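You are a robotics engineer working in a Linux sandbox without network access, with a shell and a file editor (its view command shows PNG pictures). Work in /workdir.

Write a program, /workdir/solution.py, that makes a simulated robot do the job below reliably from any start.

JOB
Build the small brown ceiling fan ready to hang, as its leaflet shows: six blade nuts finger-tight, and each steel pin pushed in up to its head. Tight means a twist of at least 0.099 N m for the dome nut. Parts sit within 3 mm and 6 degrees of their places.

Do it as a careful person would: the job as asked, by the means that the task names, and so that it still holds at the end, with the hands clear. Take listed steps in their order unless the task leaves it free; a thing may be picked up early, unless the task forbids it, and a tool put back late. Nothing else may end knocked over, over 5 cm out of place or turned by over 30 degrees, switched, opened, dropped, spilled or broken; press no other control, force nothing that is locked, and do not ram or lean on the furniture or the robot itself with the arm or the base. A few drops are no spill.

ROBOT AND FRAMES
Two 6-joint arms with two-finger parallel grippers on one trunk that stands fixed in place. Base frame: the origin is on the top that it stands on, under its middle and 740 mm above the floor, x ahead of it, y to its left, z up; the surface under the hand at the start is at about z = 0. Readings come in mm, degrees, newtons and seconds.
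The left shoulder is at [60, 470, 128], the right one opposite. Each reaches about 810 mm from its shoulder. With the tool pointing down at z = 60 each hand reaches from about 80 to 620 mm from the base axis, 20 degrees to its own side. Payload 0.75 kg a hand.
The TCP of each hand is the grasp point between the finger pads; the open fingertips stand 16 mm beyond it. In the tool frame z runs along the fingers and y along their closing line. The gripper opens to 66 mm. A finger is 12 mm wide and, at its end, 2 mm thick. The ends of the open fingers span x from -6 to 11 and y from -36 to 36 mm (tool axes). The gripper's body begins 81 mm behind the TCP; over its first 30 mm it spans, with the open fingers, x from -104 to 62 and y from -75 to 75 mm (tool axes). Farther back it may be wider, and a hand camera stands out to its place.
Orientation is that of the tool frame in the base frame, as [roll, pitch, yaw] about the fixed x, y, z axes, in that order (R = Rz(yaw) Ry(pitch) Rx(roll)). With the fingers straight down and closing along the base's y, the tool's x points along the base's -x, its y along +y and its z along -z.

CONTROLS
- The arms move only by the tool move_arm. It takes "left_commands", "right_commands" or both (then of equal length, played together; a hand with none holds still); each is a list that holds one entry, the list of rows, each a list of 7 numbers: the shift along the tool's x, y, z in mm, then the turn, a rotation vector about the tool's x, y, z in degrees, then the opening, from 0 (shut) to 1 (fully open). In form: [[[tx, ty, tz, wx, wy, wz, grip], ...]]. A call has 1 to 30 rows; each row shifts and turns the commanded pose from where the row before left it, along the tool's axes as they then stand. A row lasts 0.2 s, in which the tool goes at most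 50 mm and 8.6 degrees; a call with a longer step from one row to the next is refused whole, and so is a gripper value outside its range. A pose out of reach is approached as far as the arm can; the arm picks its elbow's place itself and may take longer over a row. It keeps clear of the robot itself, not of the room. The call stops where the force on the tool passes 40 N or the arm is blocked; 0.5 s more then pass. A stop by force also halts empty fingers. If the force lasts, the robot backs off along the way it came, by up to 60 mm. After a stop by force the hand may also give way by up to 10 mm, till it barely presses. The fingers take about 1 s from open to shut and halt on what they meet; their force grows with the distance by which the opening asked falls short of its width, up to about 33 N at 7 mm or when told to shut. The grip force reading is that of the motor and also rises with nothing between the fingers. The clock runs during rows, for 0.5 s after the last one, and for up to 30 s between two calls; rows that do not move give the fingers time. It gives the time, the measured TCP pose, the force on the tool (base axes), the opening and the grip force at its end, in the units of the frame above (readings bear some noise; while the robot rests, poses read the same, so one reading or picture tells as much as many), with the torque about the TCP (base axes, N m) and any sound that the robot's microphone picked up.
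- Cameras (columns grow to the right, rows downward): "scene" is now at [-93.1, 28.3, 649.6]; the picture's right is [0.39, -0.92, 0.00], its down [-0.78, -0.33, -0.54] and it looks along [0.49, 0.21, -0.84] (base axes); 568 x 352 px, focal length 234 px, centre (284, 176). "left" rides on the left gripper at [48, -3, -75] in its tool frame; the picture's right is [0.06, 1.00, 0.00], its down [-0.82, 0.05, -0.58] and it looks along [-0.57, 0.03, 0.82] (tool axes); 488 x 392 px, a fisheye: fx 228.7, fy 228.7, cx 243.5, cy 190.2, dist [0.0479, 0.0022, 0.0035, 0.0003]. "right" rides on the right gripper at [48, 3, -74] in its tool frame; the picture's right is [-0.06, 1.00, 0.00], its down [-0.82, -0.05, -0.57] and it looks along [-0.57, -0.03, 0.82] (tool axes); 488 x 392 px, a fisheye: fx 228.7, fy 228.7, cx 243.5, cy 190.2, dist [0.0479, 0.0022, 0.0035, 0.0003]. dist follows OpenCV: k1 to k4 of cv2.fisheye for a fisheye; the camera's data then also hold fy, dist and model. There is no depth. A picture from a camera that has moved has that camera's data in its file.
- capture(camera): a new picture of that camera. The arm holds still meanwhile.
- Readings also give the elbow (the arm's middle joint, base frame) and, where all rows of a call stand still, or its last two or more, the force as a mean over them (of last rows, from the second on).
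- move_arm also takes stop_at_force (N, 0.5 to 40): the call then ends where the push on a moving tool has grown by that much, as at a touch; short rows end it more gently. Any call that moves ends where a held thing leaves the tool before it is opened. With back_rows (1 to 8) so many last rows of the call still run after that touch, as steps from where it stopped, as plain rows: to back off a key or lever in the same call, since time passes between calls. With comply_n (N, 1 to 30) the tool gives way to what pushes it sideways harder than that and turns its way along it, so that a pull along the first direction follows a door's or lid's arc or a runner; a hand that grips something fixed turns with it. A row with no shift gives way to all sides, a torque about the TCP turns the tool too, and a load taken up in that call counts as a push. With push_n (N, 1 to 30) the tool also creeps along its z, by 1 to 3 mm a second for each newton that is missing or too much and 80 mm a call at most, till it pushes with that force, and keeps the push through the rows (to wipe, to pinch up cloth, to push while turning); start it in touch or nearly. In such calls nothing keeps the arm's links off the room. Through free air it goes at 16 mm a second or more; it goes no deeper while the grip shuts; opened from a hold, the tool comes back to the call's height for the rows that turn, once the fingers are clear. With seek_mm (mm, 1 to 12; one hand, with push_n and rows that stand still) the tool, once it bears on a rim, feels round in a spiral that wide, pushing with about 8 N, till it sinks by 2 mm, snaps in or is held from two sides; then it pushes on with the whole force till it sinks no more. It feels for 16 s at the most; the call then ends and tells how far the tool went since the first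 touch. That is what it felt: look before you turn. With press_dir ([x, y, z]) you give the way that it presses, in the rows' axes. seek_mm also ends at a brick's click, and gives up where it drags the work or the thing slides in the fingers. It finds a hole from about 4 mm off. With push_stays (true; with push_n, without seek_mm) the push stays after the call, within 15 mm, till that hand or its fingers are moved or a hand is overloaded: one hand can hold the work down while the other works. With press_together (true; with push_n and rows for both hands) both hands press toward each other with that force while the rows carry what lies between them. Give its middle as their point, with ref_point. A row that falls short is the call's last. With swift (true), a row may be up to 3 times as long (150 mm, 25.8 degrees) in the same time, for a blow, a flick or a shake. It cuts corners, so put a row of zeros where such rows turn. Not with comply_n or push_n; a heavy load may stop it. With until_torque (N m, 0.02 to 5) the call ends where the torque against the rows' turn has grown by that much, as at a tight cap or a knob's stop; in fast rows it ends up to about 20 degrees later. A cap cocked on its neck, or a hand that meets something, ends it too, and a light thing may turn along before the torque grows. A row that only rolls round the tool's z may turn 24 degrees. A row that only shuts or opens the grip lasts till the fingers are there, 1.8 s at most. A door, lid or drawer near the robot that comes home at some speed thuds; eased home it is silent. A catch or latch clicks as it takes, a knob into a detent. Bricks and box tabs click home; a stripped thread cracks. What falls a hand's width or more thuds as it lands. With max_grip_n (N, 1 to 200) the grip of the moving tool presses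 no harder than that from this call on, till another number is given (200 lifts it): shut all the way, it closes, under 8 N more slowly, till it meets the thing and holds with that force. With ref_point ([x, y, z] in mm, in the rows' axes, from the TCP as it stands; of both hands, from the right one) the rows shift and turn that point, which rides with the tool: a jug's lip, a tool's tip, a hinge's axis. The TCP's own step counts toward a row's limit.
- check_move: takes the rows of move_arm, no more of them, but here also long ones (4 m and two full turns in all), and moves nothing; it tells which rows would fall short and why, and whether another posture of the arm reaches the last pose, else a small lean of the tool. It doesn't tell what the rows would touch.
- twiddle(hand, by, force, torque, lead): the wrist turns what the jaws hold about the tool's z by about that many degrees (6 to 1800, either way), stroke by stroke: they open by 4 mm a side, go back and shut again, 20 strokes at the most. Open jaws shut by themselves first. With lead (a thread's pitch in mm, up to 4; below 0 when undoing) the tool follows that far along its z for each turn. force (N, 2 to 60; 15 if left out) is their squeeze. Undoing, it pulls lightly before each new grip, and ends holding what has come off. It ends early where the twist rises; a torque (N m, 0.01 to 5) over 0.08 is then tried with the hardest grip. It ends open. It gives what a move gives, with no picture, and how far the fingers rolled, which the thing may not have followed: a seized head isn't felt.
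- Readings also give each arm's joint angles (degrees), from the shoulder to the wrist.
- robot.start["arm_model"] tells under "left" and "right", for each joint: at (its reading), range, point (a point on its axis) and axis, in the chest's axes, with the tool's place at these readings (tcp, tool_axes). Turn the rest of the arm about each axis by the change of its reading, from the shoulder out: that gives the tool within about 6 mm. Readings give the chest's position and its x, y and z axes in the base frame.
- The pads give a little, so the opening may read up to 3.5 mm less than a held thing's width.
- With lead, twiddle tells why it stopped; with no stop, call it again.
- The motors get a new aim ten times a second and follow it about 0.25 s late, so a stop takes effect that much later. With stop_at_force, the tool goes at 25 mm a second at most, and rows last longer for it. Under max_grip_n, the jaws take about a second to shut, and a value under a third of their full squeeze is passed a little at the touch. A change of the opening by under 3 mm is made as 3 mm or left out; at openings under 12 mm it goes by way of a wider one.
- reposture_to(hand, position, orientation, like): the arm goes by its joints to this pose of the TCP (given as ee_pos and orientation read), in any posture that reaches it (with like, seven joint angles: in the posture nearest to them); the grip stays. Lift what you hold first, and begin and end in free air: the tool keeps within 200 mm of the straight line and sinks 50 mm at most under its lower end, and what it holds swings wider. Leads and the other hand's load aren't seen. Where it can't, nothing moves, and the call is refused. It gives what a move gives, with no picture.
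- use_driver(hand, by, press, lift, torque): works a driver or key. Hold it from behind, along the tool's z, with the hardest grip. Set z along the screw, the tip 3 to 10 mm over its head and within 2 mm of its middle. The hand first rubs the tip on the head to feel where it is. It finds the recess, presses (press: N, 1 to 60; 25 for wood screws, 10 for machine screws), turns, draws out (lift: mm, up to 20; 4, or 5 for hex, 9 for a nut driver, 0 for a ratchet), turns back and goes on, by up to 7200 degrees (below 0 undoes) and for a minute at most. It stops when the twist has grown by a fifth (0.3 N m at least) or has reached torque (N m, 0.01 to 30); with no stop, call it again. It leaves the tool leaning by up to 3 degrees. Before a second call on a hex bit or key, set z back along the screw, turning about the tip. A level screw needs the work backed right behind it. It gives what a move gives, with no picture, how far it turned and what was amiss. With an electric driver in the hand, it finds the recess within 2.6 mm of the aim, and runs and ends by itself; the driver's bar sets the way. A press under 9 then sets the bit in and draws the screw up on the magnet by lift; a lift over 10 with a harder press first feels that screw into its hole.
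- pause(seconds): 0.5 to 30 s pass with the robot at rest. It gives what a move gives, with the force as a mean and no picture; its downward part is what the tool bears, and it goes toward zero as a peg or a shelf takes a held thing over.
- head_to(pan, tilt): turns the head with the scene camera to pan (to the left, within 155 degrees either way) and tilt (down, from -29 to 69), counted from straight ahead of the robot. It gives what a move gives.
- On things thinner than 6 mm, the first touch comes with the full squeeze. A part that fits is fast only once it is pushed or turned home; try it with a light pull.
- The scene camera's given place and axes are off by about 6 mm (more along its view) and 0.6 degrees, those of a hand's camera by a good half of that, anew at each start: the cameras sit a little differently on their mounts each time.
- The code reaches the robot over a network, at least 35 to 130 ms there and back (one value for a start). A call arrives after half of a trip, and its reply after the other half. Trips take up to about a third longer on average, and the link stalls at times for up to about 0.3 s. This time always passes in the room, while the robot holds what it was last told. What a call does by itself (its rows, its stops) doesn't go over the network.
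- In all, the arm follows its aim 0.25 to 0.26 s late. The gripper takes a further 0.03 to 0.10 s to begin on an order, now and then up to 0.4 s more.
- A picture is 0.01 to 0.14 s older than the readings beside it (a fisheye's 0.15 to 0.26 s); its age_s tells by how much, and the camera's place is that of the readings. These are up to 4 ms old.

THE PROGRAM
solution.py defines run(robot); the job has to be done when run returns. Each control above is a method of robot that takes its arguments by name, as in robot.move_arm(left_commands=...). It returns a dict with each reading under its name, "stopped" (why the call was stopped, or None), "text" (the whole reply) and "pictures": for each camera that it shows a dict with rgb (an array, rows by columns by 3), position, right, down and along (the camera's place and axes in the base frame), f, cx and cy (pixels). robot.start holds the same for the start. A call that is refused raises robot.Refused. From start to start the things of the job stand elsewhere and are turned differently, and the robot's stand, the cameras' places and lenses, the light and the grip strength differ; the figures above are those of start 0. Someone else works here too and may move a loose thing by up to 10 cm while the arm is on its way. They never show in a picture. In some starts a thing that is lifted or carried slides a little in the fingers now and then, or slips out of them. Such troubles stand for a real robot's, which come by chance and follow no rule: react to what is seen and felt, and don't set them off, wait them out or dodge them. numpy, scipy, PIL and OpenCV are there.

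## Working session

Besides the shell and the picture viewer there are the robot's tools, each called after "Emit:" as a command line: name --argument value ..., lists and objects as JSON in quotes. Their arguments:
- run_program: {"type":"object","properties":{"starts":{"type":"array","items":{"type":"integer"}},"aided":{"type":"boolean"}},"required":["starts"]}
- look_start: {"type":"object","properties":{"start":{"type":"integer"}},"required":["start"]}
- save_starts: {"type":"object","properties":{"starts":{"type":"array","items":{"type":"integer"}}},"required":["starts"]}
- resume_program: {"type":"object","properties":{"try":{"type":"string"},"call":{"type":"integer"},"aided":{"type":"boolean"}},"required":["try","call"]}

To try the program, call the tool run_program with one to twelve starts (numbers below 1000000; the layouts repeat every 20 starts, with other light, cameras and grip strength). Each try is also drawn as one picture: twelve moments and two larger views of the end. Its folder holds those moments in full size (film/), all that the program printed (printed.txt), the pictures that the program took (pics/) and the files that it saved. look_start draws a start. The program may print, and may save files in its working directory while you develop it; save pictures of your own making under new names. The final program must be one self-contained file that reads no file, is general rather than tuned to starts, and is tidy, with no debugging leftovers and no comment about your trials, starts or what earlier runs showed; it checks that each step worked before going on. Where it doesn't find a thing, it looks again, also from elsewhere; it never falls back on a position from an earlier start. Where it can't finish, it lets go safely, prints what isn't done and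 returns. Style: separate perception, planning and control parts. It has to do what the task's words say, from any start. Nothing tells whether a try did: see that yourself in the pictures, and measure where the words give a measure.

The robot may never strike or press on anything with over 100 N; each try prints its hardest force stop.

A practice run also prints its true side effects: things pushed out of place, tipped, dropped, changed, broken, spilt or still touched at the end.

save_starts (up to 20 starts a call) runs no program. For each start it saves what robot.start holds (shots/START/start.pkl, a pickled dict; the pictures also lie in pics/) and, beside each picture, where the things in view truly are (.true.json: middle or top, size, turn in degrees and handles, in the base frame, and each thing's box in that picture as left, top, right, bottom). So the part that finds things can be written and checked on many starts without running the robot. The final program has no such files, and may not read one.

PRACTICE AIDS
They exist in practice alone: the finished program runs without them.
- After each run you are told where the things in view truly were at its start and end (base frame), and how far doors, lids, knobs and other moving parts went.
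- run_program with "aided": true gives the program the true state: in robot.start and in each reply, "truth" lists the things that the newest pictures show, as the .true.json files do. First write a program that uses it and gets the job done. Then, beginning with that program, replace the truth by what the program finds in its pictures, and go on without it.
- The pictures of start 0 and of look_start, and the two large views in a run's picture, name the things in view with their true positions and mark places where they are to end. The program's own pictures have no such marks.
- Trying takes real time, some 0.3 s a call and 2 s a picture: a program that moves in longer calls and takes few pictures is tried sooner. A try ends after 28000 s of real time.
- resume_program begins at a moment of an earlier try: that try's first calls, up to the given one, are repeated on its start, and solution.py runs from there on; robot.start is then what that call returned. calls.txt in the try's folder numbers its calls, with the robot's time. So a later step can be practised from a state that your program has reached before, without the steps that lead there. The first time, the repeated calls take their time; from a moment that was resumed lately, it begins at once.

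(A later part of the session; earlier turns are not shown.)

```bash
cd /workdir && cat src/c_vision.py src/d_chain.py
```

```text
# ======================================================================================
# Perception: pictures, and the fitting of shapes to their edges
# ======================================================================================

def given_pose(picture):
    axes = np.array([picture["right"], picture["down"], picture["along"]], float).T
    return pose(picture["position"], Rotation.from_matrix(axes).as_matrix())


def blurred(image, sigma):
    return cv2.GaussianBlur(image, (0, 0), sigma)


def lookup(image, uv):
    """An image's values at places between its pixels; uv has the shape rows x columns x 2."""
    uv = uv.astype(np.float32)
    return cv2.remap(image, uv[..., 0], uv[..., 1], cv2.INTER_LINEAR, borderMode=cv2.BORDER_REPLICATE)


def blank(mask, uv, border):
    """Clear the convex hull of some pixels, and a border round it."""
    outline = cv2.convexHull(np.rint(np.clip(uv, -2000, 2000)).astype(np.int32))
    cv2.fillConvexPoly(mask, outline, 0)
    cv2.polylines(mask, [outline], True, 0, border)


class View:
    """A picture with its lens, the camera's pose T, and the mask of pixels that show the room."""

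    def __init__(self, picture, T, tint=None):
        self.rgb, self.T = np.asarray(picture["rgb"]), T
        self.focal = np.array([picture["f"], picture.get("fy", picture["f"])])
        self.centre = np.array([picture["cx"], picture["cy"]])
        self.dist = picture.get("dist")
        self.size = np.array(self.rgb.shape[1::-1])
        self.free = np.zeros(self.rgb.shape[:2], np.uint8)
        self.free[3:-3, 3:-3] = 1
        if self.dist is not None:
            corners = cv2.connectedComponents((blurred(self.rgb.max(2), 2) < 12).astype(np.uint8))[1]
            rim = np.isin(corners, [k for k in corners[[0, 0, -1, -1], [0, -1, 0, -1]] if k])
            rows, columns = np.indices(rim.shape)
            rim &= np.hypot(columns - self.centre[0], rows - self.centre[1]) > 0.5 * self.size[0]
            self.free[cv2.dilate(rim.astype(np.uint8), np.ones((13, 13))) > 0] = 0
        self.tint, self.table = tint, None

    @property
    def eye(self):
        return self.T[:3, 3]

    def bend(self, angle):
        k, s = self.dist, angle * angle
        return 1 + s * (k[0] + s * (k[1] + s * (k[2] + s * k[3])))

    def project(self, points):
        q = (points - self.eye) @ self.T[:3, :3]
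        if self.dist is None:
            return self.centre + self.focal * q[..., :2] / np.maximum(q[..., 2:], 1e-3)
        r = np.maximum(np.hypot(q[..., :1], q[..., 1:2]), 1e-9)
        angle = np.arctan2(r, q[..., 2:])
        return self.centre + self.focal * q[..., :2] * angle * self.bend(np.minimum(angle, 1.5)) / r

    def rays(self, uv):
        q = (np.asarray(uv, float) - self.centre) / self.focal
        if self.dist is None:
            return unit(np.concatenate([q, 1 + 0 * q[..., :1]], -1)) @ self.T[:3, :3].T
        r = angle = np.linalg.norm(q, axis=-1, keepdims=True)
        for _ in range(8):
            angle = r / self.bend(angle)
        return np.concatenate([unit(q) * np.sin(angle), np.cos(angle)], -1) @ self.T[:3, :3].T

    def on_level(self, uv, z=0.0):
        d = self.rays(uv)
        return self.eye + d * (z - self.eye[2]) / np.minimum(d[..., 2:], -1e-3)

    def pixels(self, uv):
        """Flat indices of the nearest pixels; those outside go to the masked border."""
        u = np.clip(np.rint(uv), 0, self.size - 1).astype(np.int32)
        return u[..., 1] * self.size[0] + u[..., 0]

    def shows(self, points):
        return self.free.ravel()[self.pixels(self.project(points))] > 0

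    def mask_fingers(self, tool, width):
        s = np.linspace(0, 1, 5)[:, None, None, None]
        for side in (-1, 1):
            corners = apply(tool, finger_corners(width, side))
            for a, b in zip(corners, corners[1:]):
                rings = np.stack([a, b])
                uv = self.project(rings + s * (np.roll(rings, 1, 1) - rings)).reshape(-1, 2)
                blank(self.free, uv, 5)

    @lru_cache(6)
    def smooth(self):
        return blurred(self.rgb.astype(np.float32), 0.6)

    @lru_cache(6)
    def colour(self):
        """Redness, yellowness and brightness, as logarithms."""
        r, g, b = np.moveaxis(np.log(blurred(self.rgb.astype(np.float32), 0.8) + 4), 2, 0)
        return np.dstack([r - g, g - b, g])

    def table_colour(self):
        """The median colour of the table top in front of the robot."""
        grid = brick(np.arange(130, 530, 8), np.arange(-500, 500, 8), [0])
        seen = self.colour().reshape(-1, 3)[self.pixels(self.project(grid[self.shows(grid)]))]
        if self.tint is not None:
            seen = seen[np.abs(seen[:, :2] - self.tint[:2]).max(1) < 0.05]
        return np.median(seen, axis=0) if len(seen) > 40 else self.tint

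    @lru_cache(40)
    def paint(self, paint):
        """For each pixel, from 0 to 1, how much it looks like that paint."""
        if self.table is None:
            self.table = self.table_colour()
        tint = self.table if self.tint is None else self.tint
        red, yellow, light = np.moveaxis(self.colour() - np.float32([*tint[:2], self.table[2]]), 2, 0)
        return {BROWN: lambda: ramp(red - 0.2 * yellow, 0.04, 0.12) * ramp(yellow, 0.4, 0.28),
                BRASS: lambda: ramp(yellow - 0.5 * np.maximum(red, 0), 0.15, 0.35),
                STEEL: lambda: ramp(-red - yellow, 0.08, 0.22) * ramp(light, -1.1, -0.7),
                BLACK: lambda: ramp(-red - yellow, 0.02, 0.15) * ramp(light, -0.35, -0.7),
                CREAM: lambda: ramp(light, 0.15, 0.4) * ramp(red, -0.02, -0.08),
                SHADE: lambda: ramp(light, -0.5, -1.3)}[paint]().astype(np.float32)

    @lru_cache(20)
    def edges(self):
        """Strength of the edges at each pixel, up to 127, for eight directions of their normals."""
        image = self.colour() * np.float32([3, 1.5, 1])
        gx, gy = (cv2.Sobel(image, cv2.CV_32F, *order, scale=0.125) for order in ((1, 0), (0, 1)))
        xx, xy, yy = (np.einsum("ijk,ijk->ij", a, b) for a, b in ((gx, gx), (gx, gy), (gy, gy)))
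        slopes = [np.sqrt(np.abs(xx * c * c + 2 * xy * c * s + yy * s * s))
                  for c, s in drum((1, 0), sides=16)[:8, :2].astype(np.float32)]
        excess = [np.maximum(slopes[k] - 1.3 * slopes[k - 4] - 0.008, 0) for k in range(8)]
        return [np.uint8(127.4 * e / (e + 0.04)) for e in excess]

    @lru_cache(16)
    def edges_within(self, reach):
        """The same for edges within reach of each pixel, less what is usual round it."""
        kernel = cv2.getStructuringElement(cv2.MORPH_ELLIPSE, (2 * reach - 1,) * 2)
        wide = [cv2.dilate(e, kernel) for e in self.edges()]
        return np.stack([np.int8((e - np.float32(0.6) * cv2.blur(e, (10 * reach + 5,) * 2)) * self.free).ravel()
                         for e in wide])


def hidden(eye, points, triangles):
    """Which of the points lie behind one of the triangles."""
    t, d = (triangles - eye).astype(np.float32), (points - eye).astype(np.float32)
    if not len(t) or not len(d):
        return np.zeros(len(d), bool)
    axis = unit(unit(d).mean(0))
    cone = np.arccos(np.clip(unit(d) @ axis, -1, 1).min())
    centres, sizes = t.mean(1), np.linalg.norm(t - t.mean(1, keepdims=True), axis=2).max(1)
    ranges = np.linalg.norm(centres, axis=1)
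    off = np.arccos(np.clip(centres @ axis / ranges, -1, 1)) - np.arcsin(np.minimum(sizes / ranges, 1))
    normals = np.cross(t[:, 1] - t[:, 0], t[:, 2] - t[:, 0])
    depths = (normals * t[:, 0]).sum(1)
    keep = (depths < 0) & ((off < cone) | (sizes > ranges))
    t, behind = t[keep], d @ normals[keep].T < depths[keep]
    for i in range(3):
        behind &= d @ np.cross(t[:, i - 1], t[:, i]).T <= 0
    return behind.any(1)


class Outline:
    """Points along those edges of a mesh that a view shows, with outward normals in the picture."""

    def __init__(self, view, mesh, T, blockers, most=400):
        self.view = view
        eye = apply(inv(T), view.eye)
        e = mesh.edges
        sight = unit(eye - (e[:, :3] + e[:, 3:6]) / 2)
        f1, f2 = (e[:, 6:9] * sight).sum(1), (e[:, 9:12] * sight).sum(1)
        marks = e[:, 12] == Mesh.MARK
        rims = ((f1 > 0) != (f2 > 0)) & ~marks
        keep = np.where(marks, f1 > 0.25, rims | (e[:, 12] == Mesh.CREASE) & (f1 > 0))
        e, sight, marks, rims = e[keep], sight[keep], marks[keep], rims[keep]
        a, b = apply(T, e[:, :3]), apply(T, e[:, 3:6])
        ends = np.r_[0, np.cumsum(np.minimum(np.linalg.norm(view.project(a) - view.project(b), axis=1), 600))]
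        self.spacing = max(2.0, ends[-1] / most / 2)
        s = np.arange(self.spacing / 2, ends[-1], self.spacing)
        i = np.searchsorted(ends, s) - 1
        points = a[i] + ((s - ends[i]) / (ends[i + 1] - ends[i]))[:, None] * (b[i] - a[i])
        inside = view.shows(points)
        i, points = i[inside], points[inside]
        R = T[:3, :3]
        lift = np.where(marks[:, None], e[:, 6:9], unit(e[:, 6:9] + e[:, 9:12]))
        lifted = points + (0.25 * lift + 0.4 * sight)[i] @ R.T
        seen = ~hidden(view.eye, lifted, np.vstack([apply(T, mesh.triangles), blockers]))
        i, points = i[seen], points[seen]
        uv = view.project(points)
        along = unit(view.project(points + 0.05 * unit(b - a)[i]) - uv)
        outward = view.project(points + 0.05 * np.where(marks[:, None], e[:, 9:12], lift)[i] @ R.T) - uv
        normals = along[:, ::-1] * (-1, 1)
        self.normals = normals * np.where((normals * outward).sum(1) < 0, -1, 1)[:, None]
        self.local, self.paints = apply(inv(T), points), e[i, 13].astype(int)
        self.rims, self.borders = rims[i], (rims | marks)[i]

    def __len__(self):
        return len(self.local)

    def slopes(self, T):
        """The points' pixels, and how these move as the pose is nudged."""
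        uv = self.view.project(apply(T, self.local))
        moves = [self.view.project(apply(nudged(T, step), self.local)) - uv for step in 0.01 * np.eye(6)]
        return uv, np.stack(moves, -1) / 0.01

    def contrast(self, uv, gap):
        """How much more of its paint lies inside than outside each border point."""
        result = np.zeros(uv.shape[:-1], np.float32)
        for paint in np.unique(self.paints[self.borders]):
            k = self.borders & (self.paints == paint)
            image, step = self.view.paint(paint).ravel(), gap * self.normals[k]
            result[..., k] = (image[self.view.pixels(uv[..., k, :] - step)]
                              - image[self.view.pixels(uv[..., k, :] + step)])
        return result

    def crossings(self, uv, reach):
        """Offsets along the normals at which the picture has edges, and the strengths of these."""
        s = np.arange(-reach - 1, reach + 1.01, 0.5)
        line = uv[:, None] + s[:, None] * self.normals[:, None]
        along = self.normals[:, None, ::-1] * (-1, 1)
        profile = sum(lookup(self.view.smooth(), line + k * along) for k in (-1, 0, 1)) / 3
        slope = np.linalg.norm(profile[:, 2:] - profile[:, :-2], axis=2)
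        left, mid, right = slope[:, :-2], slope[:, 1:-1], slope[:, 2:]
        offsets = s[2:-2] + 0.25 * np.clip((left - right) / np.minimum(left - 2 * mid + right, -1e-6), -1, 1)
        relative = np.maximum(mid - 1.5, 0) / (profile[:, 2:-2].mean(2) + 25)
        strengths = ((mid > left) & (mid >= right)) * relative ** 2 / (relative ** 2 + 0.07 ** 2)
        gain = self.contrast(np.moveaxis(line[:, 2:-2], 1, 0), 2.0).T
        return offsets, strengths * np.where(self.borders[:, None], 0.75 + 0.35 * gain, 0.6)


class Fit:
    """A fitted pose with its covariance, and how well the pictures bear it out."""

    def __init__(self, T, C, information=None, support=0.0, count=0, score=0.0, contrast=0.0):
        self.T, self.C, self.information = T, C, information
        self.support, self.count, self.score, self.contrast = support, count, score, contrast


def outlines(views, mesh, T, blockers, most=400):
    found = [Outline(view, mesh, T, blockers, most) for view in views]
    return [o for o in found if len(o) >= 6]


def search(mesh, T, C, views, blockers, keep):
    """The best few poses on a grid over all that the covariance C allows, with the grid's step in pixels."""
    found = outlines(views, mesh, T, blockers, 160)
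    if not found:
        return [], 0
    slopes = [o.slopes(T) for o in found]
    values, vectors = np.linalg.eigh(C)
    root = vectors * np.sqrt(np.maximum(values, 0))
    across = np.vstack([np.einsum("ni,nij->nj", o.normals, J) for o, (_, J) in zip(found, slopes)]) @ root
    powers, axes = np.linalg.eigh(2 * across.T @ across / len(across))
    pixels = np.sqrt(np.maximum(powers, 1e-9))
    if pixels.max() < 1.2:
        return [(0.0, T)], 1
    for reach in (1, 2, 3, 4, 6, 8, 12):
        counts = np.rint(2.4 * pixels / (reach + 1.2) - 0.2)
        if np.prod(2 * counts + 1) * len(across) < 2.5e6:
            break
    ranges = [np.arange(-n, n + 1) * (reach + 1.2) / p for n, p in zip(counts, pixels)]
    grid = np.stack(np.meshgrid(*ranges), -1).reshape(-1, 6)
    grid = grid[(grid ** 2).sum(1) < 8]
    steps = grid @ (root @ axes).T
    scores = -0.01 * (grid ** 2).sum(1)
    for o, (uv, J) in zip(found, slopes):
        places = np.float32(uv) + (np.float32(steps) @ np.float32(J.reshape(-1, 6).T)).reshape(len(steps), -1, 2)
        bins = np.rint(np.arctan2(o.normals[:, 1], o.normals[:, 0]) * 8 / np.pi).astype(int) % 8
        edges = o.view.edges_within(reach)[bins, o.view.pixels(places)] / np.float32(127)
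        scores += (edges + 0.4 * o.contrast(places, reach + 1.5)).sum(1) / len(across)
    best = []
    while len(best) < keep and scores.max() > (0.7 * best[0][0] if best else -9):
        k = scores.argmax()
        best.append((scores[k], nudged(T, steps[k])))
        scores[np.linalg.norm((grid - grid[k]) * pixels, axis=1) < 1.9 * (reach + 1.2)] = -9
    return best, reach


def refine(mesh, T, guess, C, views, blockers, widths):
    """Draw the pose T to the nearest edges, within ever fewer pixels. The last unknown is the edges' swell."""
    prior = np.diag(np.full(7, 1 / 0.25 ** 2))
    prior[:6, :6] = np.linalg.inv(C + 1e-6 * np.eye(6))
    for width in widths:
        found = outlines(views, mesh, T, blockers)
        if not found:
            return Fit(guess, C)
        rows, offsets, strengths, contrasts = [], [], [], []
        for o in found:
            uv, J = o.slopes(T)
            rows.append(np.c_[np.einsum("ni,nij->nj", o.normals, J), o.borders])
            crossing, strength = o.crossings(uv, np.ceil(2.5 * width))
            offsets.append(crossing), strengths.append(strength), contrasts.append(o.contrast(uv, 2.0)[o.rims])
        A, offsets, strengths = np.vstack(rows), np.vstack(offsets), np.vstack(strengths)
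        trust = min(1.0, 150 / len(A)) / 0.5 ** 2
        away, step = np.r_[difference(guess, T), 0], np.zeros(7)
        for sigma in width * np.array([1, 1, 0.85, 0.7, 0.7, 0.7]):
            weights = strengths * np.exp(-0.5 * ((offsets - (A @ step)[:, None]) / sigma) ** 2)
            total = weights.sum(1)
            aims = (weights * offsets).sum(1) / (total + 1e-9)
            w = trust * total / (total + 0.25) / max(1.0, sigma)
            H = A.T @ (w[:, None] * A)
            step = np.linalg.solve(H + prior, A.T @ (w * aims) - prior @ away)
        T = nudged(T, step[:6])
    near = (strengths * np.exp(-0.5 * ((offsets - (A @ step)[:, None]) / 0.8) ** 2)).max(1)
    borders = A[:, 6] > 0
    support = float(np.minimum(near[borders] / 0.5, 1).mean()) if borders.any() else 0.0
    contrasts = np.concatenate(contrasts)
    contrast = float(contrasts.mean()) if len(contrasts) else 0.0
    surprise = (away + step) @ prior @ (away + step)
    information = H[:6, :6] - np.outer(H[:6, 6], H[:6, 6]) / (H[6, 6] + prior[6, 6])
    return Fit(T, np.linalg.inv(information + prior[:6, :6]), information, support, len(A),
               near.mean() + 0.2 * contrast - 0.003 * surprise, contrast)


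def fit(mesh, guesses, views, blockers=None, keep=2):
    """The pose of a mesh that best suits the views, near one of the guesses: pairs of pose and covariance."""
    blockers = np.zeros((0, 3, 3)) if blockers is None else blockers
    starts = []
    for guess, C in guesses:
        best, reach = search(mesh, guess, C, views, blockers, keep)
        starts += [(score, T, guess, C, reach) for score, T in best]
    results = [Fit(*guesses[0])]
    for _, T, guess, C, reach in sorted(starts, key=lambda s: -s[0])[:keep + (len(guesses) > 1)]:
        widths = [reach + 1.0] * (1 + (reach > 2)) + [2.0] * (reach > 1) + [1.3, 0.9]
        results.append(refine(mesh, T, guess, C, views, blockers, widths))
    return max(results, key=lambda r: r.score if r.count else -9.0)


# ======================================================================================
# Kinematics of an arm, and its calibration against things that its camera sees
# ======================================================================================

MOUNT_ERROR = (3.0, 3.0, 6.0, 0.4, 0.4, 0.4)


def hinge(axis, angle):
    c, s = np.cos(np.radians(angle)), np.sin(np.radians(angle))
    i, j = (axis + 1) % 3, (axis + 2) % 3
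    T = np.eye(4)
    T[i, i], T[i, j], T[j, i], T[j, j] = c, -s, s, c
    return T


def read_pose(reply, side):
    return pose(reply[side + "_ee_pos"],
                Rotation.from_euler("xyz", reply[side + "_orientation"], degrees=True).as_matrix())


class Chain:
    """Six joints with a spherical wrist. At zero angles the arm stands upright."""

    AXES = (2, 1, 1, 2, 1, 2)

    def __init__(self, start, side):
        model = start["arm_model"][side]
        self.used = [i for i, (low, high) in enumerate(model["range"]) if high > low]
        at, points, axes, ranges = (np.array(model[key], float)[self.used] for key in ("at", "point", "axis", "range"))
        self.shoulder = points[1] + np.array([0, 0, start["chest position"][2]])
        self.signs, self.links = np.ones(6), []
        joints = [points[1], points[1], points[2], points[2], points[4], points[4]]
        T = np.eye(4)
        for i, axis in enumerate(self.AXES):
            self.links.append(pose(apply(inv(T), joints[i])))
            self.signs[i] = np.sign(T[:3, axis] @ axes[i])
            T = T @ self.links[i] @ hinge(axis, self.signs[i] * at[i])
        self.hand = inv(T) @ pose(model["tcp"], np.array(model["tool_axes"], float).T)
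        self.hand = pose(self.hand[2, 3] * EZ, rot(heading(self.hand[:3, 0]) * EZ))
        self.upper, self.fore = self.links[2][[0, 2], 3], self.links[4][2, 3]
        self.links[0], self.links[4] = pose(self.shoulder), shift(z=self.fore)
        self.links[2] = shift(self.upper[0], 0, self.upper[1])
        self.limits = np.sort(ranges * self.signs[:, None], axis=1)

    def angles(self, readings):
        return np.array(readings, float)[self.used] * self.signs

    def readings(self, q):
        result = np.zeros(7)
        result[self.used] = q * self.signs
        return result.tolist()

    def frames(self, q):
        result, T = [], np.eye(4)
        for link, axis, angle in zip(self.links, self.AXES, q):
            T = T @ link @ hinge(axis, angle)
            result.append(T)
        return result + [T @ self.hand]

    def tool(self, q):
        return self.frames(q)[-1]

    def solve(self, T, near=None):
        """Joint angles for a tool pose, elbow up; with the wrist bent forward, or else nearest to near."""
        flange = T @ inv(self.hand)
        d = flange[:3, 3] - self.shoulder
        out, length, upper = np.hypot(d[0], d[1]), np.linalg.norm(d), np.linalg.norm(self.upper)
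        cosine = (upper ** 2 + length ** 2 - self.fore ** 2) / (2 * upper * length)
        if abs(cosine) > 1:
            return None
        slope = np.arctan2(out, d[2]) - np.arccos(cosine)
        fore = np.degrees(np.arctan2(out - upper * np.sin(slope), d[2] - upper * np.cos(slope))) % 360
        lift = np.degrees(slope - np.arctan2(*self.upper))
        M = (hinge(2, heading(d)) @ hinge(1, fore))[:3, :3].T @ flange[:3, :3]
        roll, bend = heading(M[:, 2]), np.degrees(np.arccos(np.clip(M[2, 2], -1, 1)))
        twist = heading((hinge(2, roll) @ hinge(1, bend))[:3, :3].T @ M[:, 0])
        q = np.array([heading(d), lift, fore - lift, roll, bend, twist])
        if near is None:
            return q
        options = [near + wrap(o - near) for o in (q, q + (0, 0, 0, 180, -2 * bend, 180))]
        return min(options, key=lambda o: np.abs(o - near).sum())

    def loads(self, q):
        """Rough torques of the arm's own weight on its joints, in N m."""
        F = self.frames(q)
        masses = [((F[1][:3, 3] + F[2][:3, 3]) / 2, 1.2, 2), ((F[2][:3, 3] + F[4][:3, 3]) / 2, 1.4, 3),
                  (apply(F[6], (-5, 0, -120)), 0.9, 6)]
        torques = np.zeros(6)
        for point, mass, joints in masses:
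            for j in range(1, joints):
                lever, axis = point - F[j][:3, 3], F[j][:3, self.AXES[j]]
                torques[j] += 0.00981 * mass * (lever[0] * axis[1] - lever[1] * axis[0])
        return torques


def fit_fingers(picture, mount, tint):
    """The tool's pose in the axes of its camera, from the fingers' edges in a picture at full opening."""
    rows = []
    for side in (-1, 1):
        p = (FINGER_EDGES + (0, FULL_OPENING / 2, 0)) * (1, side, 1)
        for a, b, s, t, out in ((0, 1, 0.1, 0.9, (0, -side, 1)), (1, 2, 0.02, 0.85, (0, -side, 0)),
                                (0, 4, 0.03, 0.6, (1, side, 1))):
            rows.append([*(p[a] + s * (p[b] - p[a])), *(p[a] + t * (p[b] - p[a])), *unit((1, 0, -1)), *unit(out),
                         Mesh.MARK, BLACK])
    view, guess = View(picture, np.eye(4), tint), inv(mount)
    view.table = tint
    return fit(Mesh(edges=np.array(rows)), [(guess, spread(MOUNT_ERROR, np.eye(4), guess))], [view], keep=4)


class Calibration:
    """Where a hand truly is for given joint readings.

    The unknowns are an offset for each joint, the error of the camera's mount, the place and heading of a landmark
    on the table that the camera has seen from several sides, and the tilt of the arm's foot. The base moves the
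    whole arm, by that tilt and so that it agrees with the other arm about the landmark.
    """

    SIGMAS = np.r_[1, 1, 1, 3, 3, 3, MOUNT_ERROR, 15, 15, 10, 0.4, 0.4]

    def __init__(self, chain, mount):
        self.chain, self.given_mount = chain, mount
        self.x, self.C = np.zeros(len(self.SIGMAS)), np.diag(self.SIGMAS ** 2)
        self.base, self.anchor, self.fingers, self.sightings = np.eye(4), np.eye(4), None, []

    def frames(self, q):
        return self.base @ np.array(self.chain.frames(q + self.x[:6]))

    def tool(self, q):
        return self.frames(q)[-1]

    def solve(self, T, near=None):
        true = self.chain.solve(inv(self.base) @ T, near)
        return None if true is None else true - self.x[:6]

    def mount(self, x=None):
        return nudged(self.given_mount, (self.x if x is None else x)[6:12])

    def landmark(self, x=None):
        x = self.x if x is None else x
        return self.anchor @ shift(x[12], x[13]) @ hinge(2, x[14])

    def foot(self, x):
        under = self.chain.shoulder * (1, 1, 0)
        return pose(under) @ hinge(0, x[15]) @ hinge(1, x[16]) @ pose(-under)

    def predicted(self, q, x):
        """The landmark's pose in the camera's axes."""
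        return inv(self.foot(x) @ self.chain.tool(q + x[:6]) @ self.mount(x)) @ self.landmark(x)

    def doubt(self, q):
        """Covariance of the landmark's pose as the camera should see it."""
        seen = self.predicted(q, self.x)
        J = np.array([difference(seen, self.predicted(q, self.x + step)) / 0.01
                      for step in 0.01 * np.eye(len(self.x))]).T
        return J @ self.C @ J.T + self.noise(seen)

    @staticmethod
    def noise(seen):
        return spread([0.3] * 3 + [0.1] * 3, np.eye(4), seen)

    @staticmethod
    def whitener(found, extra):
        return np.linalg.cholesky(np.linalg.inv(np.linalg.inv(found.information + 1e-4 * np.eye(6)) + extra)).T

    def see_fingers(self, found):
        self.fingers = found.T, self.whitener(found, spread([0.4] * 3 + [0.3] * 3))
        self.update()

    def see_landmark(self, q, camera, found):
        seen = inv(camera) @ found.T
        self.sightings.append((q, seen, self.whitener(found, self.noise(seen))))
        self.update()

    def residuals(self, x):
        blocks = [W @ difference(seen, self.predicted(q, x)) for q, seen, W in self.sightings]
        if self.fingers:
            blocks.append(self.fingers[1] @ difference(self.fingers[0], inv(self.mount(x))))
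        return np.array(blocks)

    def update(self):
        for k in range(4):
            r = self.residuals(self.x)
            w = np.repeat(1 / (1 + (r ** 2).sum(1) / 15), 6) ** (k / 3)
            J = np.array([(self.residuals(self.x + step) - r).ravel() / 0.01 for step in 0.01 * np.eye(len(self.x))]).T
            self.C = np.linalg.inv(J.T @ (w[:, None] * J) + np.diag(self.SIGMAS ** -2))
            self.x = self.x - self.C @ (J.T @ (w * r.ravel()) + self.x / self.SIGMAS ** 2)
        self.base = self.foot(self.x)
```

```bash
cd /workdir && cat src/e_scene.py src/f_planning.py src/g_grasps.py
```

```text
# ======================================================================================
# Perception: finding the parts on the table
# ======================================================================================

TABLE_AREA = (90.0, 620.0, -420.0, 540.0)
LEAST_MERIT = {PIN: 1.25, NUT: 1.15, SHACKLE: 0.7}


class Thing:
    """A part and where it is. It is loose until it is fitted to the fan, and firm once it has no play there."""

    def __init__(self, kind, T):
        self.kind, self.T, self.fitted, self.firm = kind, T, False, False
        self.play = np.zeros((6, 6))

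    @property
    def middle(self):
        return apply(self.T, self.kind.middle)


def on_table(T, place, yaw, height=0.6, tilt=0.4):
    """A guess for a resting part, with the doubt about its place and its heading."""
    return T, spread([place, place, height, tilt, tilt, yaw], pose(T[:3, 3]), T)


def level(T):
    """The nearest pose that stands upright on the table."""
    return shift(T[0, 3], T[1, 3]) @ turn(z=heading(T[:3, 0]))


def blockers_of(things):
    return np.vstack([np.zeros((0, 3, 3))] + [apply(t.T, t.kind.mesh.triangles) for t in things])


def lumps_of(things):
    return [(lump, t.T) for t in things for lump in t.kind.lumps]


def around(point, reach):
    return (max(point[0] - reach, TABLE_AREA[0]), min(point[0] + reach, TABLE_AREA[1]),
            max(point[1] - reach, TABLE_AREA[2]), min(point[1] + reach, TABLE_AREA[3]))


class TableMap:
    """Several views laid flat on levels over the table, without the lumps that are known already."""

    def __init__(self, views, lumps, area, step, border):
        self.views, self.step, self.border = views, step, int(border / step) + 2
        self.xs, self.ys = (np.arange(low - self.border * step, high + self.border * step, step)
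                            for low, high in (area[:2], area[2:]))
        self.layers, self.masks = {}, [view.free.copy() for view in views]
        for view, mask in zip(views, self.masks):
            for lump, T in lumps:
                points = apply(T, lump.skin)
                ahead = points[unit(points - view.eye) @ view.T[:3, 2] > 0.2]
                if len(ahead) > 2:
                    blank(mask, view.project(ahead), 3)

    def layer(self, paint, z):
        """How much each place on that level looks like the paint, and how well it is seen."""
        if (paint, z) not in self.layers:
            points = np.dstack(np.broadcast_arrays(self.xs[:, None], self.ys, z))
            total = seen = 0
            for view, mask in zip(self.views, self.masks):
                k = view.pixels(view.project(points))
                weight = mask.ravel()[k] * 400.0 / np.linalg.norm(points - view.eye, axis=2)
                total, seen = total + weight * view.paint(paint).ravel()[k], seen + weight
            self.layers[paint, z] = np.float32([total, seen]) / np.float32(seen + 0.1)
        return self.layers[paint, z]

    def mean(self, paint, points):
        total, b = 0, self.border
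        for x, y, z in points:
            i, j = round(x / self.step), round(y / self.step)
            layer = self.layer(paint, 2 * self.step * round(z / self.step / 2))
            total = total + layer[:, b + i:len(self.xs) - b + i, b + j:len(self.ys) - b + j]
        return total[0] / np.maximum(total[1], 0.6 * len(points))

    def peaks(self, kind, rest, period, count):
        """The poses at which a part's paint fills its inside and stops at its border."""
        skin = apply(rest, kind.skin)
        directions = drum((1, 0), sides=12)
        halo = skin[(skin @ directions.T).argmax(0)] + max(6.0, 2 * self.step) * directions
        halo[:, 2] = apply(rest, kind.core)[:, 2].mean()
        oblong = np.ptp(skin[:, :2], axis=0).max() > 1.7 * np.ptp(skin[:, :2], axis=0).min()
        yaws = np.arange(0, period, 6 if kind.radius > 60 else 15) if oblong else [0]
        scores = []
        for yaw in yaws:
            sides = np.array([self.mean(kind.paint, side) for side in apply(turn(z=yaw), halo).reshape(4, 3, 3)])
            inside = self.mean(kind.paint, apply(turn(z=yaw) @ rest, kind.core))
            scores.append(inside - 0.5 * sides.mean(0) - 0.5 * sides.max(0))
        scores = np.array(scores)
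        best = blurred(scores.max(0), 0.7)
        size = 2 * int(0.4 * np.ptp(skin[:, :2], axis=0).min() / self.step) + 3
        tops = np.argwhere((best >= cv2.dilate(best, np.ones((size, size)))) & (best > 0.05))
        tops = sorted(tops, key=lambda ij: -best[tuple(ij)])[:count]
        return [(best[i, j], shift(self.xs[i + self.border], self.ys[j + self.border])
                 @ turn(z=yaws[scores[:, i, j].argmax()]) @ rest, oblong) for i, j in tops]


def best_views(views, kind, T, blockers, count):
    """The views that show most of a part, from near enough to tell it from other things."""
    views = [view for view in views if distance(view.T, T) < 330 + 6.5 * kind.radius]
    sizes = [len(o) * o.spacing for o in (Outline(view, kind.mesh, T, blockers, 80) for view in views)]
    return [views[k] for k in np.argsort(sizes)[::-1][:count] if sizes[k] > 12]


def turned(T, yaw, about=None):
    """T turned about an upright line through a point, or through its origin."""
    about = T[:3, 3] if about is None else about
    return pose(about) @ turn(z=yaw) @ pose(-about) @ T


def headings(kind, T, period, oblong, place):
    """Guesses that cover the headings which a part found at about T may have."""
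    if not period:
        return [on_table(T, place, 0.1)]
    yaws = np.arange(0, period, 180 if oblong else 15)
    return [on_table(turned(T, yaw, apply(T, kind.middle)), place, 6) for yaw in yaws]


def overlaps(kind, T, things):
    core = apply(T, kind.core)
    return any(((apply(inv(t.T), core) @ lump.planes[:, :3].T + lump.planes[:, 3]).max(1) < 1).mean() > 0.3
               for t in things for lump in t.kind.lumps)


def detect(kind, views, known, count, area=TABLE_AREA, fixtures=()):
    """Up to count parts of a kind that rest within an area; each comes with its fit and its holder."""
    step = 4.0 if kind.radius > 40 else 2.0
    table = TableMap(views, lumps_of(known) + list(fixtures), area, step, np.abs(kind.skin).max() + 25)
    blockers, found = blockers_of(known), []
    for rest, period, holder in RESTS[kind]:
        for score, T, oblong in table.peaks(kind, rest, period, 2 * count + 3):
            chosen = best_views(views, kind, T, blockers, 3)
            if chosen:
                result = fit(kind.mesh, headings(kind, T, period, oblong, step + 1.5), chosen, blockers)
                result.merit = result.support + 0.5 * result.contrast + 0.5 * score
                base = level(result.T @ inv(rest))
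                result.T, result.holder = base @ rest, [(lump, base) for lump in holder]
                found.append(result)
    taken, results = list(known), []
    for result in sorted(found, key=lambda r: -r.merit):
        if len(results) < count and result.merit > LEAST_MERIT.get(kind, 0.95) and not overlaps(kind, result.T, taken):
            taken.append(Thing(kind, result.T))
            results.append(result)
    return results


def drilled(T, holes, views, yaws):
    """T turned by that one of the yaws which lays its y along some cross holes: pairs of height and barrel radius."""
    disc = np.vstack([drum((1.2, 0), sides=4), drum((2.6, 0), sides=8)])

    def plainness(yaw):
        total = 0.0
        for (height, barrel), side, view in itertools.product(holes, (-1, 1), views):
            X = T @ turn(z=yaw)
            mouth = apply(X, np.c_[disc[:, 0], side * np.sqrt(barrel ** 2 - disc[:, 0] ** 2), height + disc[:, 1]])
            sight = view.eye - mouth.mean(0)
            if angle_between(sight, side * X[:3, 1]) < 68 and view.shows(mouth).all():
                colours = lookup(view.colour(), view.project(mouth + np.outer((0, -7, 7), X[:3, 2])[:, None]))
                contrast = np.linalg.norm((colours[1:] - colours[0]) * (3, 1.5, 1), axis=2).min(0)
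                total += np.minimum(contrast, 0.8).mean() / np.linalg.norm(sight)
        return total
    return T @ turn(z=max(yaws, key=plainness))


def find_backdrop(view):
    """Lumps for the leaflet and the other pale boards that stand behind the parts, leaning back."""
    xs, lumps = np.arange(330, 900, 4), []
    for y in np.arange(TABLE_AREA[2], 440, 30):
        points = brick(xs, y + np.arange(0, 31, 10), [0]).reshape(len(xs), -1, 3)
        pale = lookup(np.maximum(view.paint(STEEL), view.paint(CREAM)), view.project(points))
        onward = cv2.blur(pale, (1, 25), anchor=(0, 0))
        hits = ((pale > 0.6) & (onward > 0.7)).any(1)
        if hits.any():
            x = xs[hits.argmax()] - 3
            corners = [(x + dx, y + dy, z) for dx, z in ((0, 0), (200, 0), (115, 310), (200, 310)) for dy in (0, 30)]
            lumps.append((Lump(np.array(corners, float), 100), np.eye(4)))
    return lumps


# ======================================================================================
# Planning: free space and ways through it
# ======================================================================================

class Trouble(Exception):
    """A step cannot go on as it was planned."""


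class Obstacles:
    """Convex lumps at their places, over the table."""

    def __init__(self, placed):
        self.planes = [lump.planes @ inv(T) for lump, T in placed]
        self.middles = np.array([apply(T, lump.middle) for lump, T in placed])
        self.radii = np.array([lump.radius for lump, _ in placed])

    def gap(self, points, margins, limit=30.0, table=True):
        """The least distance of the points, less their margins, to anything; at most limit."""
        least = min(limit, (points[:, 2] - margins).min()) if table else limit
        near = cdist(points, self.middles) - self.radii - margins[:, None] < least
        for k in np.nonzero(near.any(0))[0]:
            planes, chosen = self.planes[k], near[:, k]
            least = min(least, ((points[chosen] @ planes[:, :3].T + planes[:, 3]).max(1) - margins[chosen]).min())
        return least


class Room:
    """All that is known to stand on the table."""

    def __init__(self, shoulders):
        self.things, self.holders, self.boards = [], [], []
        self.fixtures = [(Lump(drum((55, 0), (55, 110)), 100), np.eye(4)),
                         (Lump(drum((40, 110), (40, 700)), 100), np.eye(4))]
        for x, y, _ in shoulders:
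            self.fixtures += [(Lump(drum((108, 0), (108, 25), (70, 60)), 100), shift(x, y)),
                              (Lump(drum((75, 0), (75, 170)), 100), shift(x, y))]

    def loose(self, kind=None):
        return [t for t in self.things if not t.fitted and kind in (None, t.kind)]

    def others(self, *things):
        return [t for t in self.things if t not in things]

    def obstacles(self, without=(), extra=()):
        return Obstacles(self.fixtures + self.boards + self.holders + lumps_of(self.others(*without)) + list(extra))


def finger_skin():
    corners = finger_corners(0, 1)
    return np.vstack([Lump(np.vstack([a, b]), spacing).skin
                      for a, b, spacing in zip(corners, corners[1:], (3.5, 6, 8, 10, 10))])


FINGER_SKIN = finger_skin()
BODY_SKIN = np.vstack([Lump(points, 14).skin for points in HAND_BODY])


def hand_skin(width):
    """Points on the hand, and margins for them that grow with their distance from the fingertips."""
    finger = FINGER_SKIN + (0, width / 2, 0)
    points = np.vstack([finger, finger * (1, -1, 1), BODY_SKIN])
    return points, 0.6 + 0.045 * (FINGERTIP - points[:, 2])


class Planner:
    """Postures and routes of one arm."""

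    REACH = np.array([7.5, 7.5, 6.0, 3.5, 3.5, 3.0])

    def __init__(self, calibration):
        self.calibration, self.chain = calibration, calibration.chain
        self.limits = self.chain.limits + (6, -6)
        self.limits[2], self.limits[4, 0] = (24, 150), 14
        self.random = np.random.default_rng(0)

    def posture(self, T):
        q = self.calibration.solve(T)
        if q is None or (q < self.limits[:, 0]).any() or (q > self.limits[:, 1]).any():
            return None
        return q if np.hypot(*(T[:2, 3] - self.chain.shoulder[:2])) > 160 else None

    def strain(self, q):
        """A cost for postures near the joints' limits."""
        room = np.minimum(q - self.limits[:, 0], self.limits[:, 1] - q)
        return float((ramp(room, 25, 0) ** 2).sum())

    def gap(self, q, obstacles, width, load=None, table=True):
        """Free distance round the arm; load holds the points of what it carries, in the tool's axes."""
        frames = self.calibration.frames(q)
        shoulder, elbow, wrist = (frames[k][:3, 3] for k in (1, 2, 4))
        links = np.vstack([np.linspace((shoulder + elbow) / 2, elbow, 4), np.linspace(elbow, wrist, 9)])
        points, margins = hand_skin(width)
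        if load is not None:
            points, margins = np.vstack([points, load]), np.r_[margins, np.zeros(len(load))]
        points, margins = np.vstack([apply(frames[-1], points), links]), np.r_[margins, np.full(len(links), 52)]
        return obstacles.gap(points, margins, table=table)

    def least_gap(self, poses, obstacles, width, load=None):
        """The least distance to things along straight lines through the poses; below zero if there is no way."""
        least, last = 30.0, None
        for A, B in zip(poses, poses[1:] or poses):
            for s in np.linspace(0, 1, int(distance(A, B) / 12) + 2):
                q = self.posture(blend(A, B, s))
                if q is None or last is not None and np.abs(q - last).max() > 25:
                    return -99.0
                least, last = min(least, self.gap(q, obstacles, width, load, table=False)), q
                if least < 0:
                    return least
        return least

    def length(self, a, b):
        return np.linalg.norm((a - b) * self.REACH, axis=-1)

    def route(self, start, goal, obstacles, width, load=None, margin=16.0):
        """Postures between which the arm can go straight in its joints."""
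        ends = [(q, self.gap(q, obstacles, width, load) - 1) for q in (start, goal)]

        def free(a, b):
            n = int(self.length(a, b) / 12) + 2
            for k in self.random.permutation(n):
                q = a + (b - a) * k / (n - 1)
                needed = min([margin] + [gap + 0.12 * self.length(q, end) for end, gap in ends])
                if self.gap(q, obstacles, width, load) < needed:
                    return False
            return True

        if free(start, goal):
            return [start, goal]
        trees = [[[start]], [[goal]]]
        for k in range(500):
            tree, other = trees[k % 2], trees[1 - k % 2]
            scatter = min(0.4 + k / 60, 2.5) * np.array([14, 12, 14, 14, 16, 25])
            q = start + (goal - start) * self.random.random() + scatter * (self.random.normal(size=6) - np.eye(6)[1])
            q = np.clip(q, self.limits[:, 0], self.limits[:, 1])
            branch = min(tree, key=lambda path: self.length(path[-1], q))
            q = branch[-1] + (q - branch[-1]) * min(1.0, 300 / (self.length(branch[-1], q) + 1e-9))
            if self.posture(self.calibration.tool(q)) is None or not free(branch[-1], q):
                continue
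            tree.append(branch + [q])
            meet = min(other, key=lambda path: self.length(path[-1], q))
            if free(q, meet[-1]):
                return shortened((tree[-1] + meet[::-1])[::-1 if k % 2 else 1], free)
        raise Trouble("no free way for the arm")

    def vantages(self, target, reach, attitudes, obstacles, width=FULL_OPENING, load=None):
        """Those postures with the given yaws and leans from which the camera sees a target beyond the fingers."""
        for yaw, lean in attitudes:
            tool = pose(target, pointing(yaw, lean))
            q = self.posture(tool @ pose(-self.calibration.mount()[:3, 3] - reach * (rot(-15 * EY) @ EZ)))
            if q is not None and self.gap(q, obstacles, width, load) > 15:
                yield q


def shortened(path, free):
    result, i = [path[0]], 0
    while i < len(path) - 1:
        i = next(j for j in range(len(path) - 1, i, -1) if j == i + 1 or free(path[i], path[j]))
        result.append(path[i])
    return result


# ======================================================================================
# Planning: how to hold a part so that it can be taken at one place and left at another
# ======================================================================================

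APPROACH, LIFT = 45.0, 45.0
SQUEEZE = {NUT: 10, REEL: 15}


class Grasp:
    """A way to hold a part whose width between the pads is known.

    The tool has a yaw and a lean in the part's frame, and the point lies depth beyond its TCP and pad along its x.
    A grasp that does not mount is good for moving the part on the table only.
    """

    def __init__(self, point, yaw, lean, depth, width, cost, mounts=True, pad=4.0, slack=12.0):
        self.point, self.T = point, pose(point, pointing(yaw, lean)) @ shift(-pad, 0, -depth)
        self.width, self.opening, self.cost, self.mounts = width, width + slack, cost, mounts


def tips_over(height, lean):
    """The height of the fingertips' middle when their lower corner is at that height."""
    return height + 5.2 * abs(np.sin(np.radians(lean)))


def both_ways(*leans):
    return [sign * lean for lean in leans for sign in (1, -1)]


GRASPS = {
    BLADE: [Grasp((50, 0, tips_over(3, lean)), yaw, lean, 16, 21, abs(lean) / 30 + yaw / 180, yaw == 0, slack=16)
            for yaw in (0, 180) for lean in [0] + both_ways(10, 20, 30)],
    NUT: [Grasp((0, 0, 1.8), 0, 0, 16, 13, 0, pad=0)]
    + [Grasp((0, 0, tips_over(1.2, lean)), 0, lean, 14.5, 13, abs(lean) / 30, False, slack=10)
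       for lean in (15, 25, 35, 45, -15, -30)],
    ROD: [Grasp((0, 0, 170), 90, lean, 6, 20, abs(lean - 12) / 40) for lean in (0, 12, 24)],
    PIN: [Grasp((1.5, 0, -5), 0, lean, 16, 12.5, cost, slack=10) for lean, cost in ((120, 0), (126, 0), (133, 1))],
    BELL: [Grasp((0, 0, 60.5), 0, lean, 9, 34, abs(lean - 60) / 40 if lean > 0 else 0.8)
           for lean in (52, 60, 68, -48, -56)]
    + [Grasp((0, 0, tips_over(54, lean)), 0, lean, 16, 34, 0.3, False) for lean in (0, 25)],
    RING: [Grasp((0, 0, 8), 0, lean, 13, 36, abs(lean - 54) / 40) for lean in (44, 50, 54, 57)]
    + [Grasp((0, 0, tips_over(1.5, lean)), 0, lean, 16, 36, 0.3, False) for lean in (0, 25, -25)],
    CUP: [Grasp((8 * np.sign(lean), side * 42, 44), 0, lean, 16, 4, abs(lean - 45) / 40 if lean > 0 else 0.8, slack=12)
          for side in (-1, 1) for lean in (35, 45, 55, -40)]
    + [Grasp((0, 42, 41), 0, 0, 16, 4, 0.3, False, slack=12)],
    SHACKLE: [Grasp((0, 0, 50), 0, lean, 9, 28, abs(lean - 35) / 40, abs(lean) > 15)
              for lean in (0, 25, 35, 45, 55, -25, -40)],
    REEL: [Grasp((0, 0, 0), 0, lean, 11, 30, abs(lean - 55) / 80) for lean in (45, 55, 62, -45, -55)],
}


class Place:
    """A pose at which a part is taken or left; turns about its z by the period do as well (0: by any angle).

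    The way leads out of a fit, in the room's axes. A part that lies free has none.
    """

    def __init__(self, T, period, way=None):
        self.T, self.period, self.way = T, period, way


class Stance:
    """A grasp at a place: the poses of the part and of the tool, and the way by which the two leave together."""

    def __init__(self, grasp, T, way, cost):
        self.grasp, self.T, self.tool, self.way, self.cost = grasp, T, T @ grasp.T, way, cost


def reachable_stances(planner, kind, place, grasp, near):
    points, margins = hand_skin(grasp.opening)
    for flip, angle in itertools.product((0, 180) if kind is REEL else (0,), np.arange(0, 360, place.period or 15)):
        T = place.T @ turn(x=flip) @ turn(z=angle)
        tool = T @ grasp.T
        roll = abs(angle_between(tool[:3, 1], EZ) - 90)
        if tool[2, 2] > 0 or place.way is None and roll > 8 or (apply(tool, points)[:, 2] - margins).min() < -1.5:
            continue
        ways = [LIFT * EZ, 3 * EZ - APPROACH * tool[:3, 2]] if place.way is None else [place.way]
        for rank, way in enumerate(ways):
            postures = [planner.posture(X) for X in (tool, moved(tool, way), tool @ shift(z=-APPROACH))]
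            if all(q is not None for q in postures):
                cost = np.mean([planner.strain(q) for q in postures]) * 2 + planner.length(postures[0], near) / 1500
                yield Stance(grasp, T, way, cost + roll / 30 + 0.5 * rank)


def best_stance(planner, kind, places, grasp, obstacles, near):
    """The cheapest stance with a free way for the open hand and for the loaded one, or None."""
    best, load = None, apply(inv(grasp.T), kind.skin)
    options = [s for place in places for s in reachable_stances(planner, kind, place, grasp, near)]
    for s in sorted(options, key=lambda s: s.cost):
        if best and s.cost >= best.cost:
            break
        away = moved(s.tool, s.way)
        gap = planner.least_gap([s.tool, s.tool @ shift(z=-APPROACH)], obstacles, grasp.opening)
        if gap >= 0:
            gap = min(gap, planner.least_gap([s.tool, away], obstacles, grasp.width))
        loaded = [blend(s.tool, away, 0.2), away] if places[0].way is None and kind is not ROD else [away]
        if gap >= 0 and planner.least_gap(loaded, obstacles, grasp.width, load) >= 0:
            s.cost += 2 * ramp(gap, 8, 0) ** 2
            best = s if best is None or s.cost < best.cost else best
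    return best


def plan_transfer(planner, kind, start, ends, obstacles, near):
    """The stances in which to take a part and to leave it at one of the ends, or None."""
    best, least = None, np.inf
    for grasp in sorted(GRASPS[kind], key=lambda g: g.cost):
        if grasp.cost + 0.5 < least and (grasp.mounts or ends[0].way is None):
            first = best_stance(planner, kind, [start], grasp, obstacles, near)
            last = first and best_stance(planner, kind, ends, grasp, obstacles, planner.posture(first.tool))
            if last and grasp.cost + first.cost + last.cost < least:
                best, least = (first, last), grasp.cost + first.cost + last.cost
    return best


def can_take(planner, thing, obstacles, near):
    place = Place(thing.T, thing.kind.period)
    return any(best_stance(planner, thing.kind, [place], grasp, obstacles, near) for grasp in GRASPS[thing.kind])


def free_spots(kind, lumps, near, area=(90, 560, -160, 515), cell=5.0):
    """Places at which a part may be laid down, the roomiest first."""
    low = np.array(area[::2])
    grid = np.ones(((np.array(area[1::2]) - low) / cell).astype(int)[::-1], np.uint8)
    grid[[0, -1]] = grid[:, [0, -1]] = 0
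    for lump, T in lumps:
        if apply(T, lump.corners)[:, 2].min() < 130:
            blank(grid, (apply(T, lump.corners)[:, :2] - low) / cell, 1)
    clearance = cell * cv2.distanceTransform(grid, cv2.DIST_L2, 5)
    rest = next((T for T, _, holder in RESTS[kind] if not holder), None)
    if rest is None:
        return
    points = brick(np.arange(area[0], area[1], 10), np.arange(area[2], area[3], 10), [0])
    period = kind.period if kind.period > 60 or tilt_of(rest) > 45 else 0
    yaws, scores = (0, -25, 25, -50, 50, -90, 90) if period else (0,), []
    for yaw in yaws:
        outline = thinned(apply(turn(z=yaw) @ rest, kind.skin)[:, :2], 12)
        gaps = lookup(clearance, (points[:, None, :2] + outline - low) / cell).min(1)
        score = np.minimum(gaps, 60) - np.linalg.norm(points[:, :2] - near[:2], axis=1) / 25 - abs(yaw) / 10
        scores.append(np.where(gaps > 10, score, -np.inf))
    scores = np.array(scores)
    while np.isfinite(scores.max()):
        i, k = np.unravel_index(scores.argmax(), scores.shape)
        yield Place(pose(points[k]) @ turn(z=yaws[i]) @ rest, period)
        scores[i, np.linalg.norm(points - points[k], axis=1) < 35] = -np.inf


class Joint:
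    """How a part goes onto its host. The seat, the way out of it and the peek are in the host's frame.

    The two begin to hold each other at that depth along the way, with the tip of the part leading. At the peek the
    camera sees both. The play is the covariance of the seated part's pose, and the side, a yaw and a lean of the
    tool, is the one from which the result is best checked.
    """

    def __init__(self, kind, host, seat, period, depth, peek, play, way=EZ, tip=0.0, side=None):
        self.kind, self.host, self.seat, self.period, self.depth = kind, host, seat, period, depth
        self.peek, self.play, self.way, self.tip, self.side = np.array(peek, float), play, way, tip * EZ, side

    def place(self, host, reach=None):
        """The seat, with the way to the height of the peek, or by that reach."""
        return Place(host.T @ self.seat, self.period, (reach or self.peek @ self.way) * host.T[:3, :3] @ self.way)


def blade_joint(seat):
    play = spread([0.6, 0.6, 0.6, 1, 5, 1], shift(x=14), np.eye(4))
    return Joint(BLADE, MOTOR, seat, 360, STUD_TOP - DECK, seat[:3, :3] @ (-28, 0, 30), play)


def nut_joint(seat, side):
    seat = seat @ shift(0, side * STUD_SIDE, PLATE)
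    return Joint(NUT, MOTOR, seat, 0, STUD_TOP - DECK - PLATE, 34 * EZ, spread([0.3, 0.3, 0.5, 1, 1, 20]))


def socket_joint(kind, host, z, side):
    play = spread([0.3, 0.3, 0.2, 0.6, 0.6, 3], shift(z=14), np.eye(4))
    return Joint(kind, host, shift(z=z), 180, 28, 44 * EZ, play, side=side)


def sleeve_joint(kind, z, bore=0.0):
    play = spread([0.7, 0.7, 0.3, 1, 1, 0.1])
    return Joint(kind, ROD, shift(z=z), 0, ROD_LENGTH - z - bore, (ROD_LENGTH - z + 16) * EZ, play, tip=bore)


def pin_joint(host, z):
    play = spread([0.3, 0.3, 0.5, 1.5, 1.5, 0.1])
    return Joint(PIN, host, shift(0, 14, z) @ turn(x=90), 0, PIN_LENGTH, (0, 52, -5), play, EY, PIN_LENGTH, (0, 45))


BLADE_JOINTS = [(blade_joint(seat), [nut_joint(seat, side) for side in (-1, 1)]) for seat in stud_pairs()]
HANGER_JOINTS = [
    socket_joint(ROD, MOTOR, COLLAR, (-90, 45)), pin_joint(ROD, ROD_HOLES[0]),
    sleeve_joint(BELL, -13, 49), sleeve_joint(RING, 53), sleeve_joint(CUP, 65),
    socket_joint(SHACKLE, ROD, ROD_HOLES[1] - SHACKLE_HOLES[0], (-90, 45)), pin_joint(SHACKLE, SHACKLE_HOLES[0]),
    Joint(REEL, SHACKLE, shift(z=SHACKLE_HOLES[1]) @ turn(x=90), 0, 26, 42 * EZ, spread([0.4, 0.4, 0.7, 1, 1, 0.1])),
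    pin_joint(SHACKLE, SHACKLE_HOLES[1])]
```

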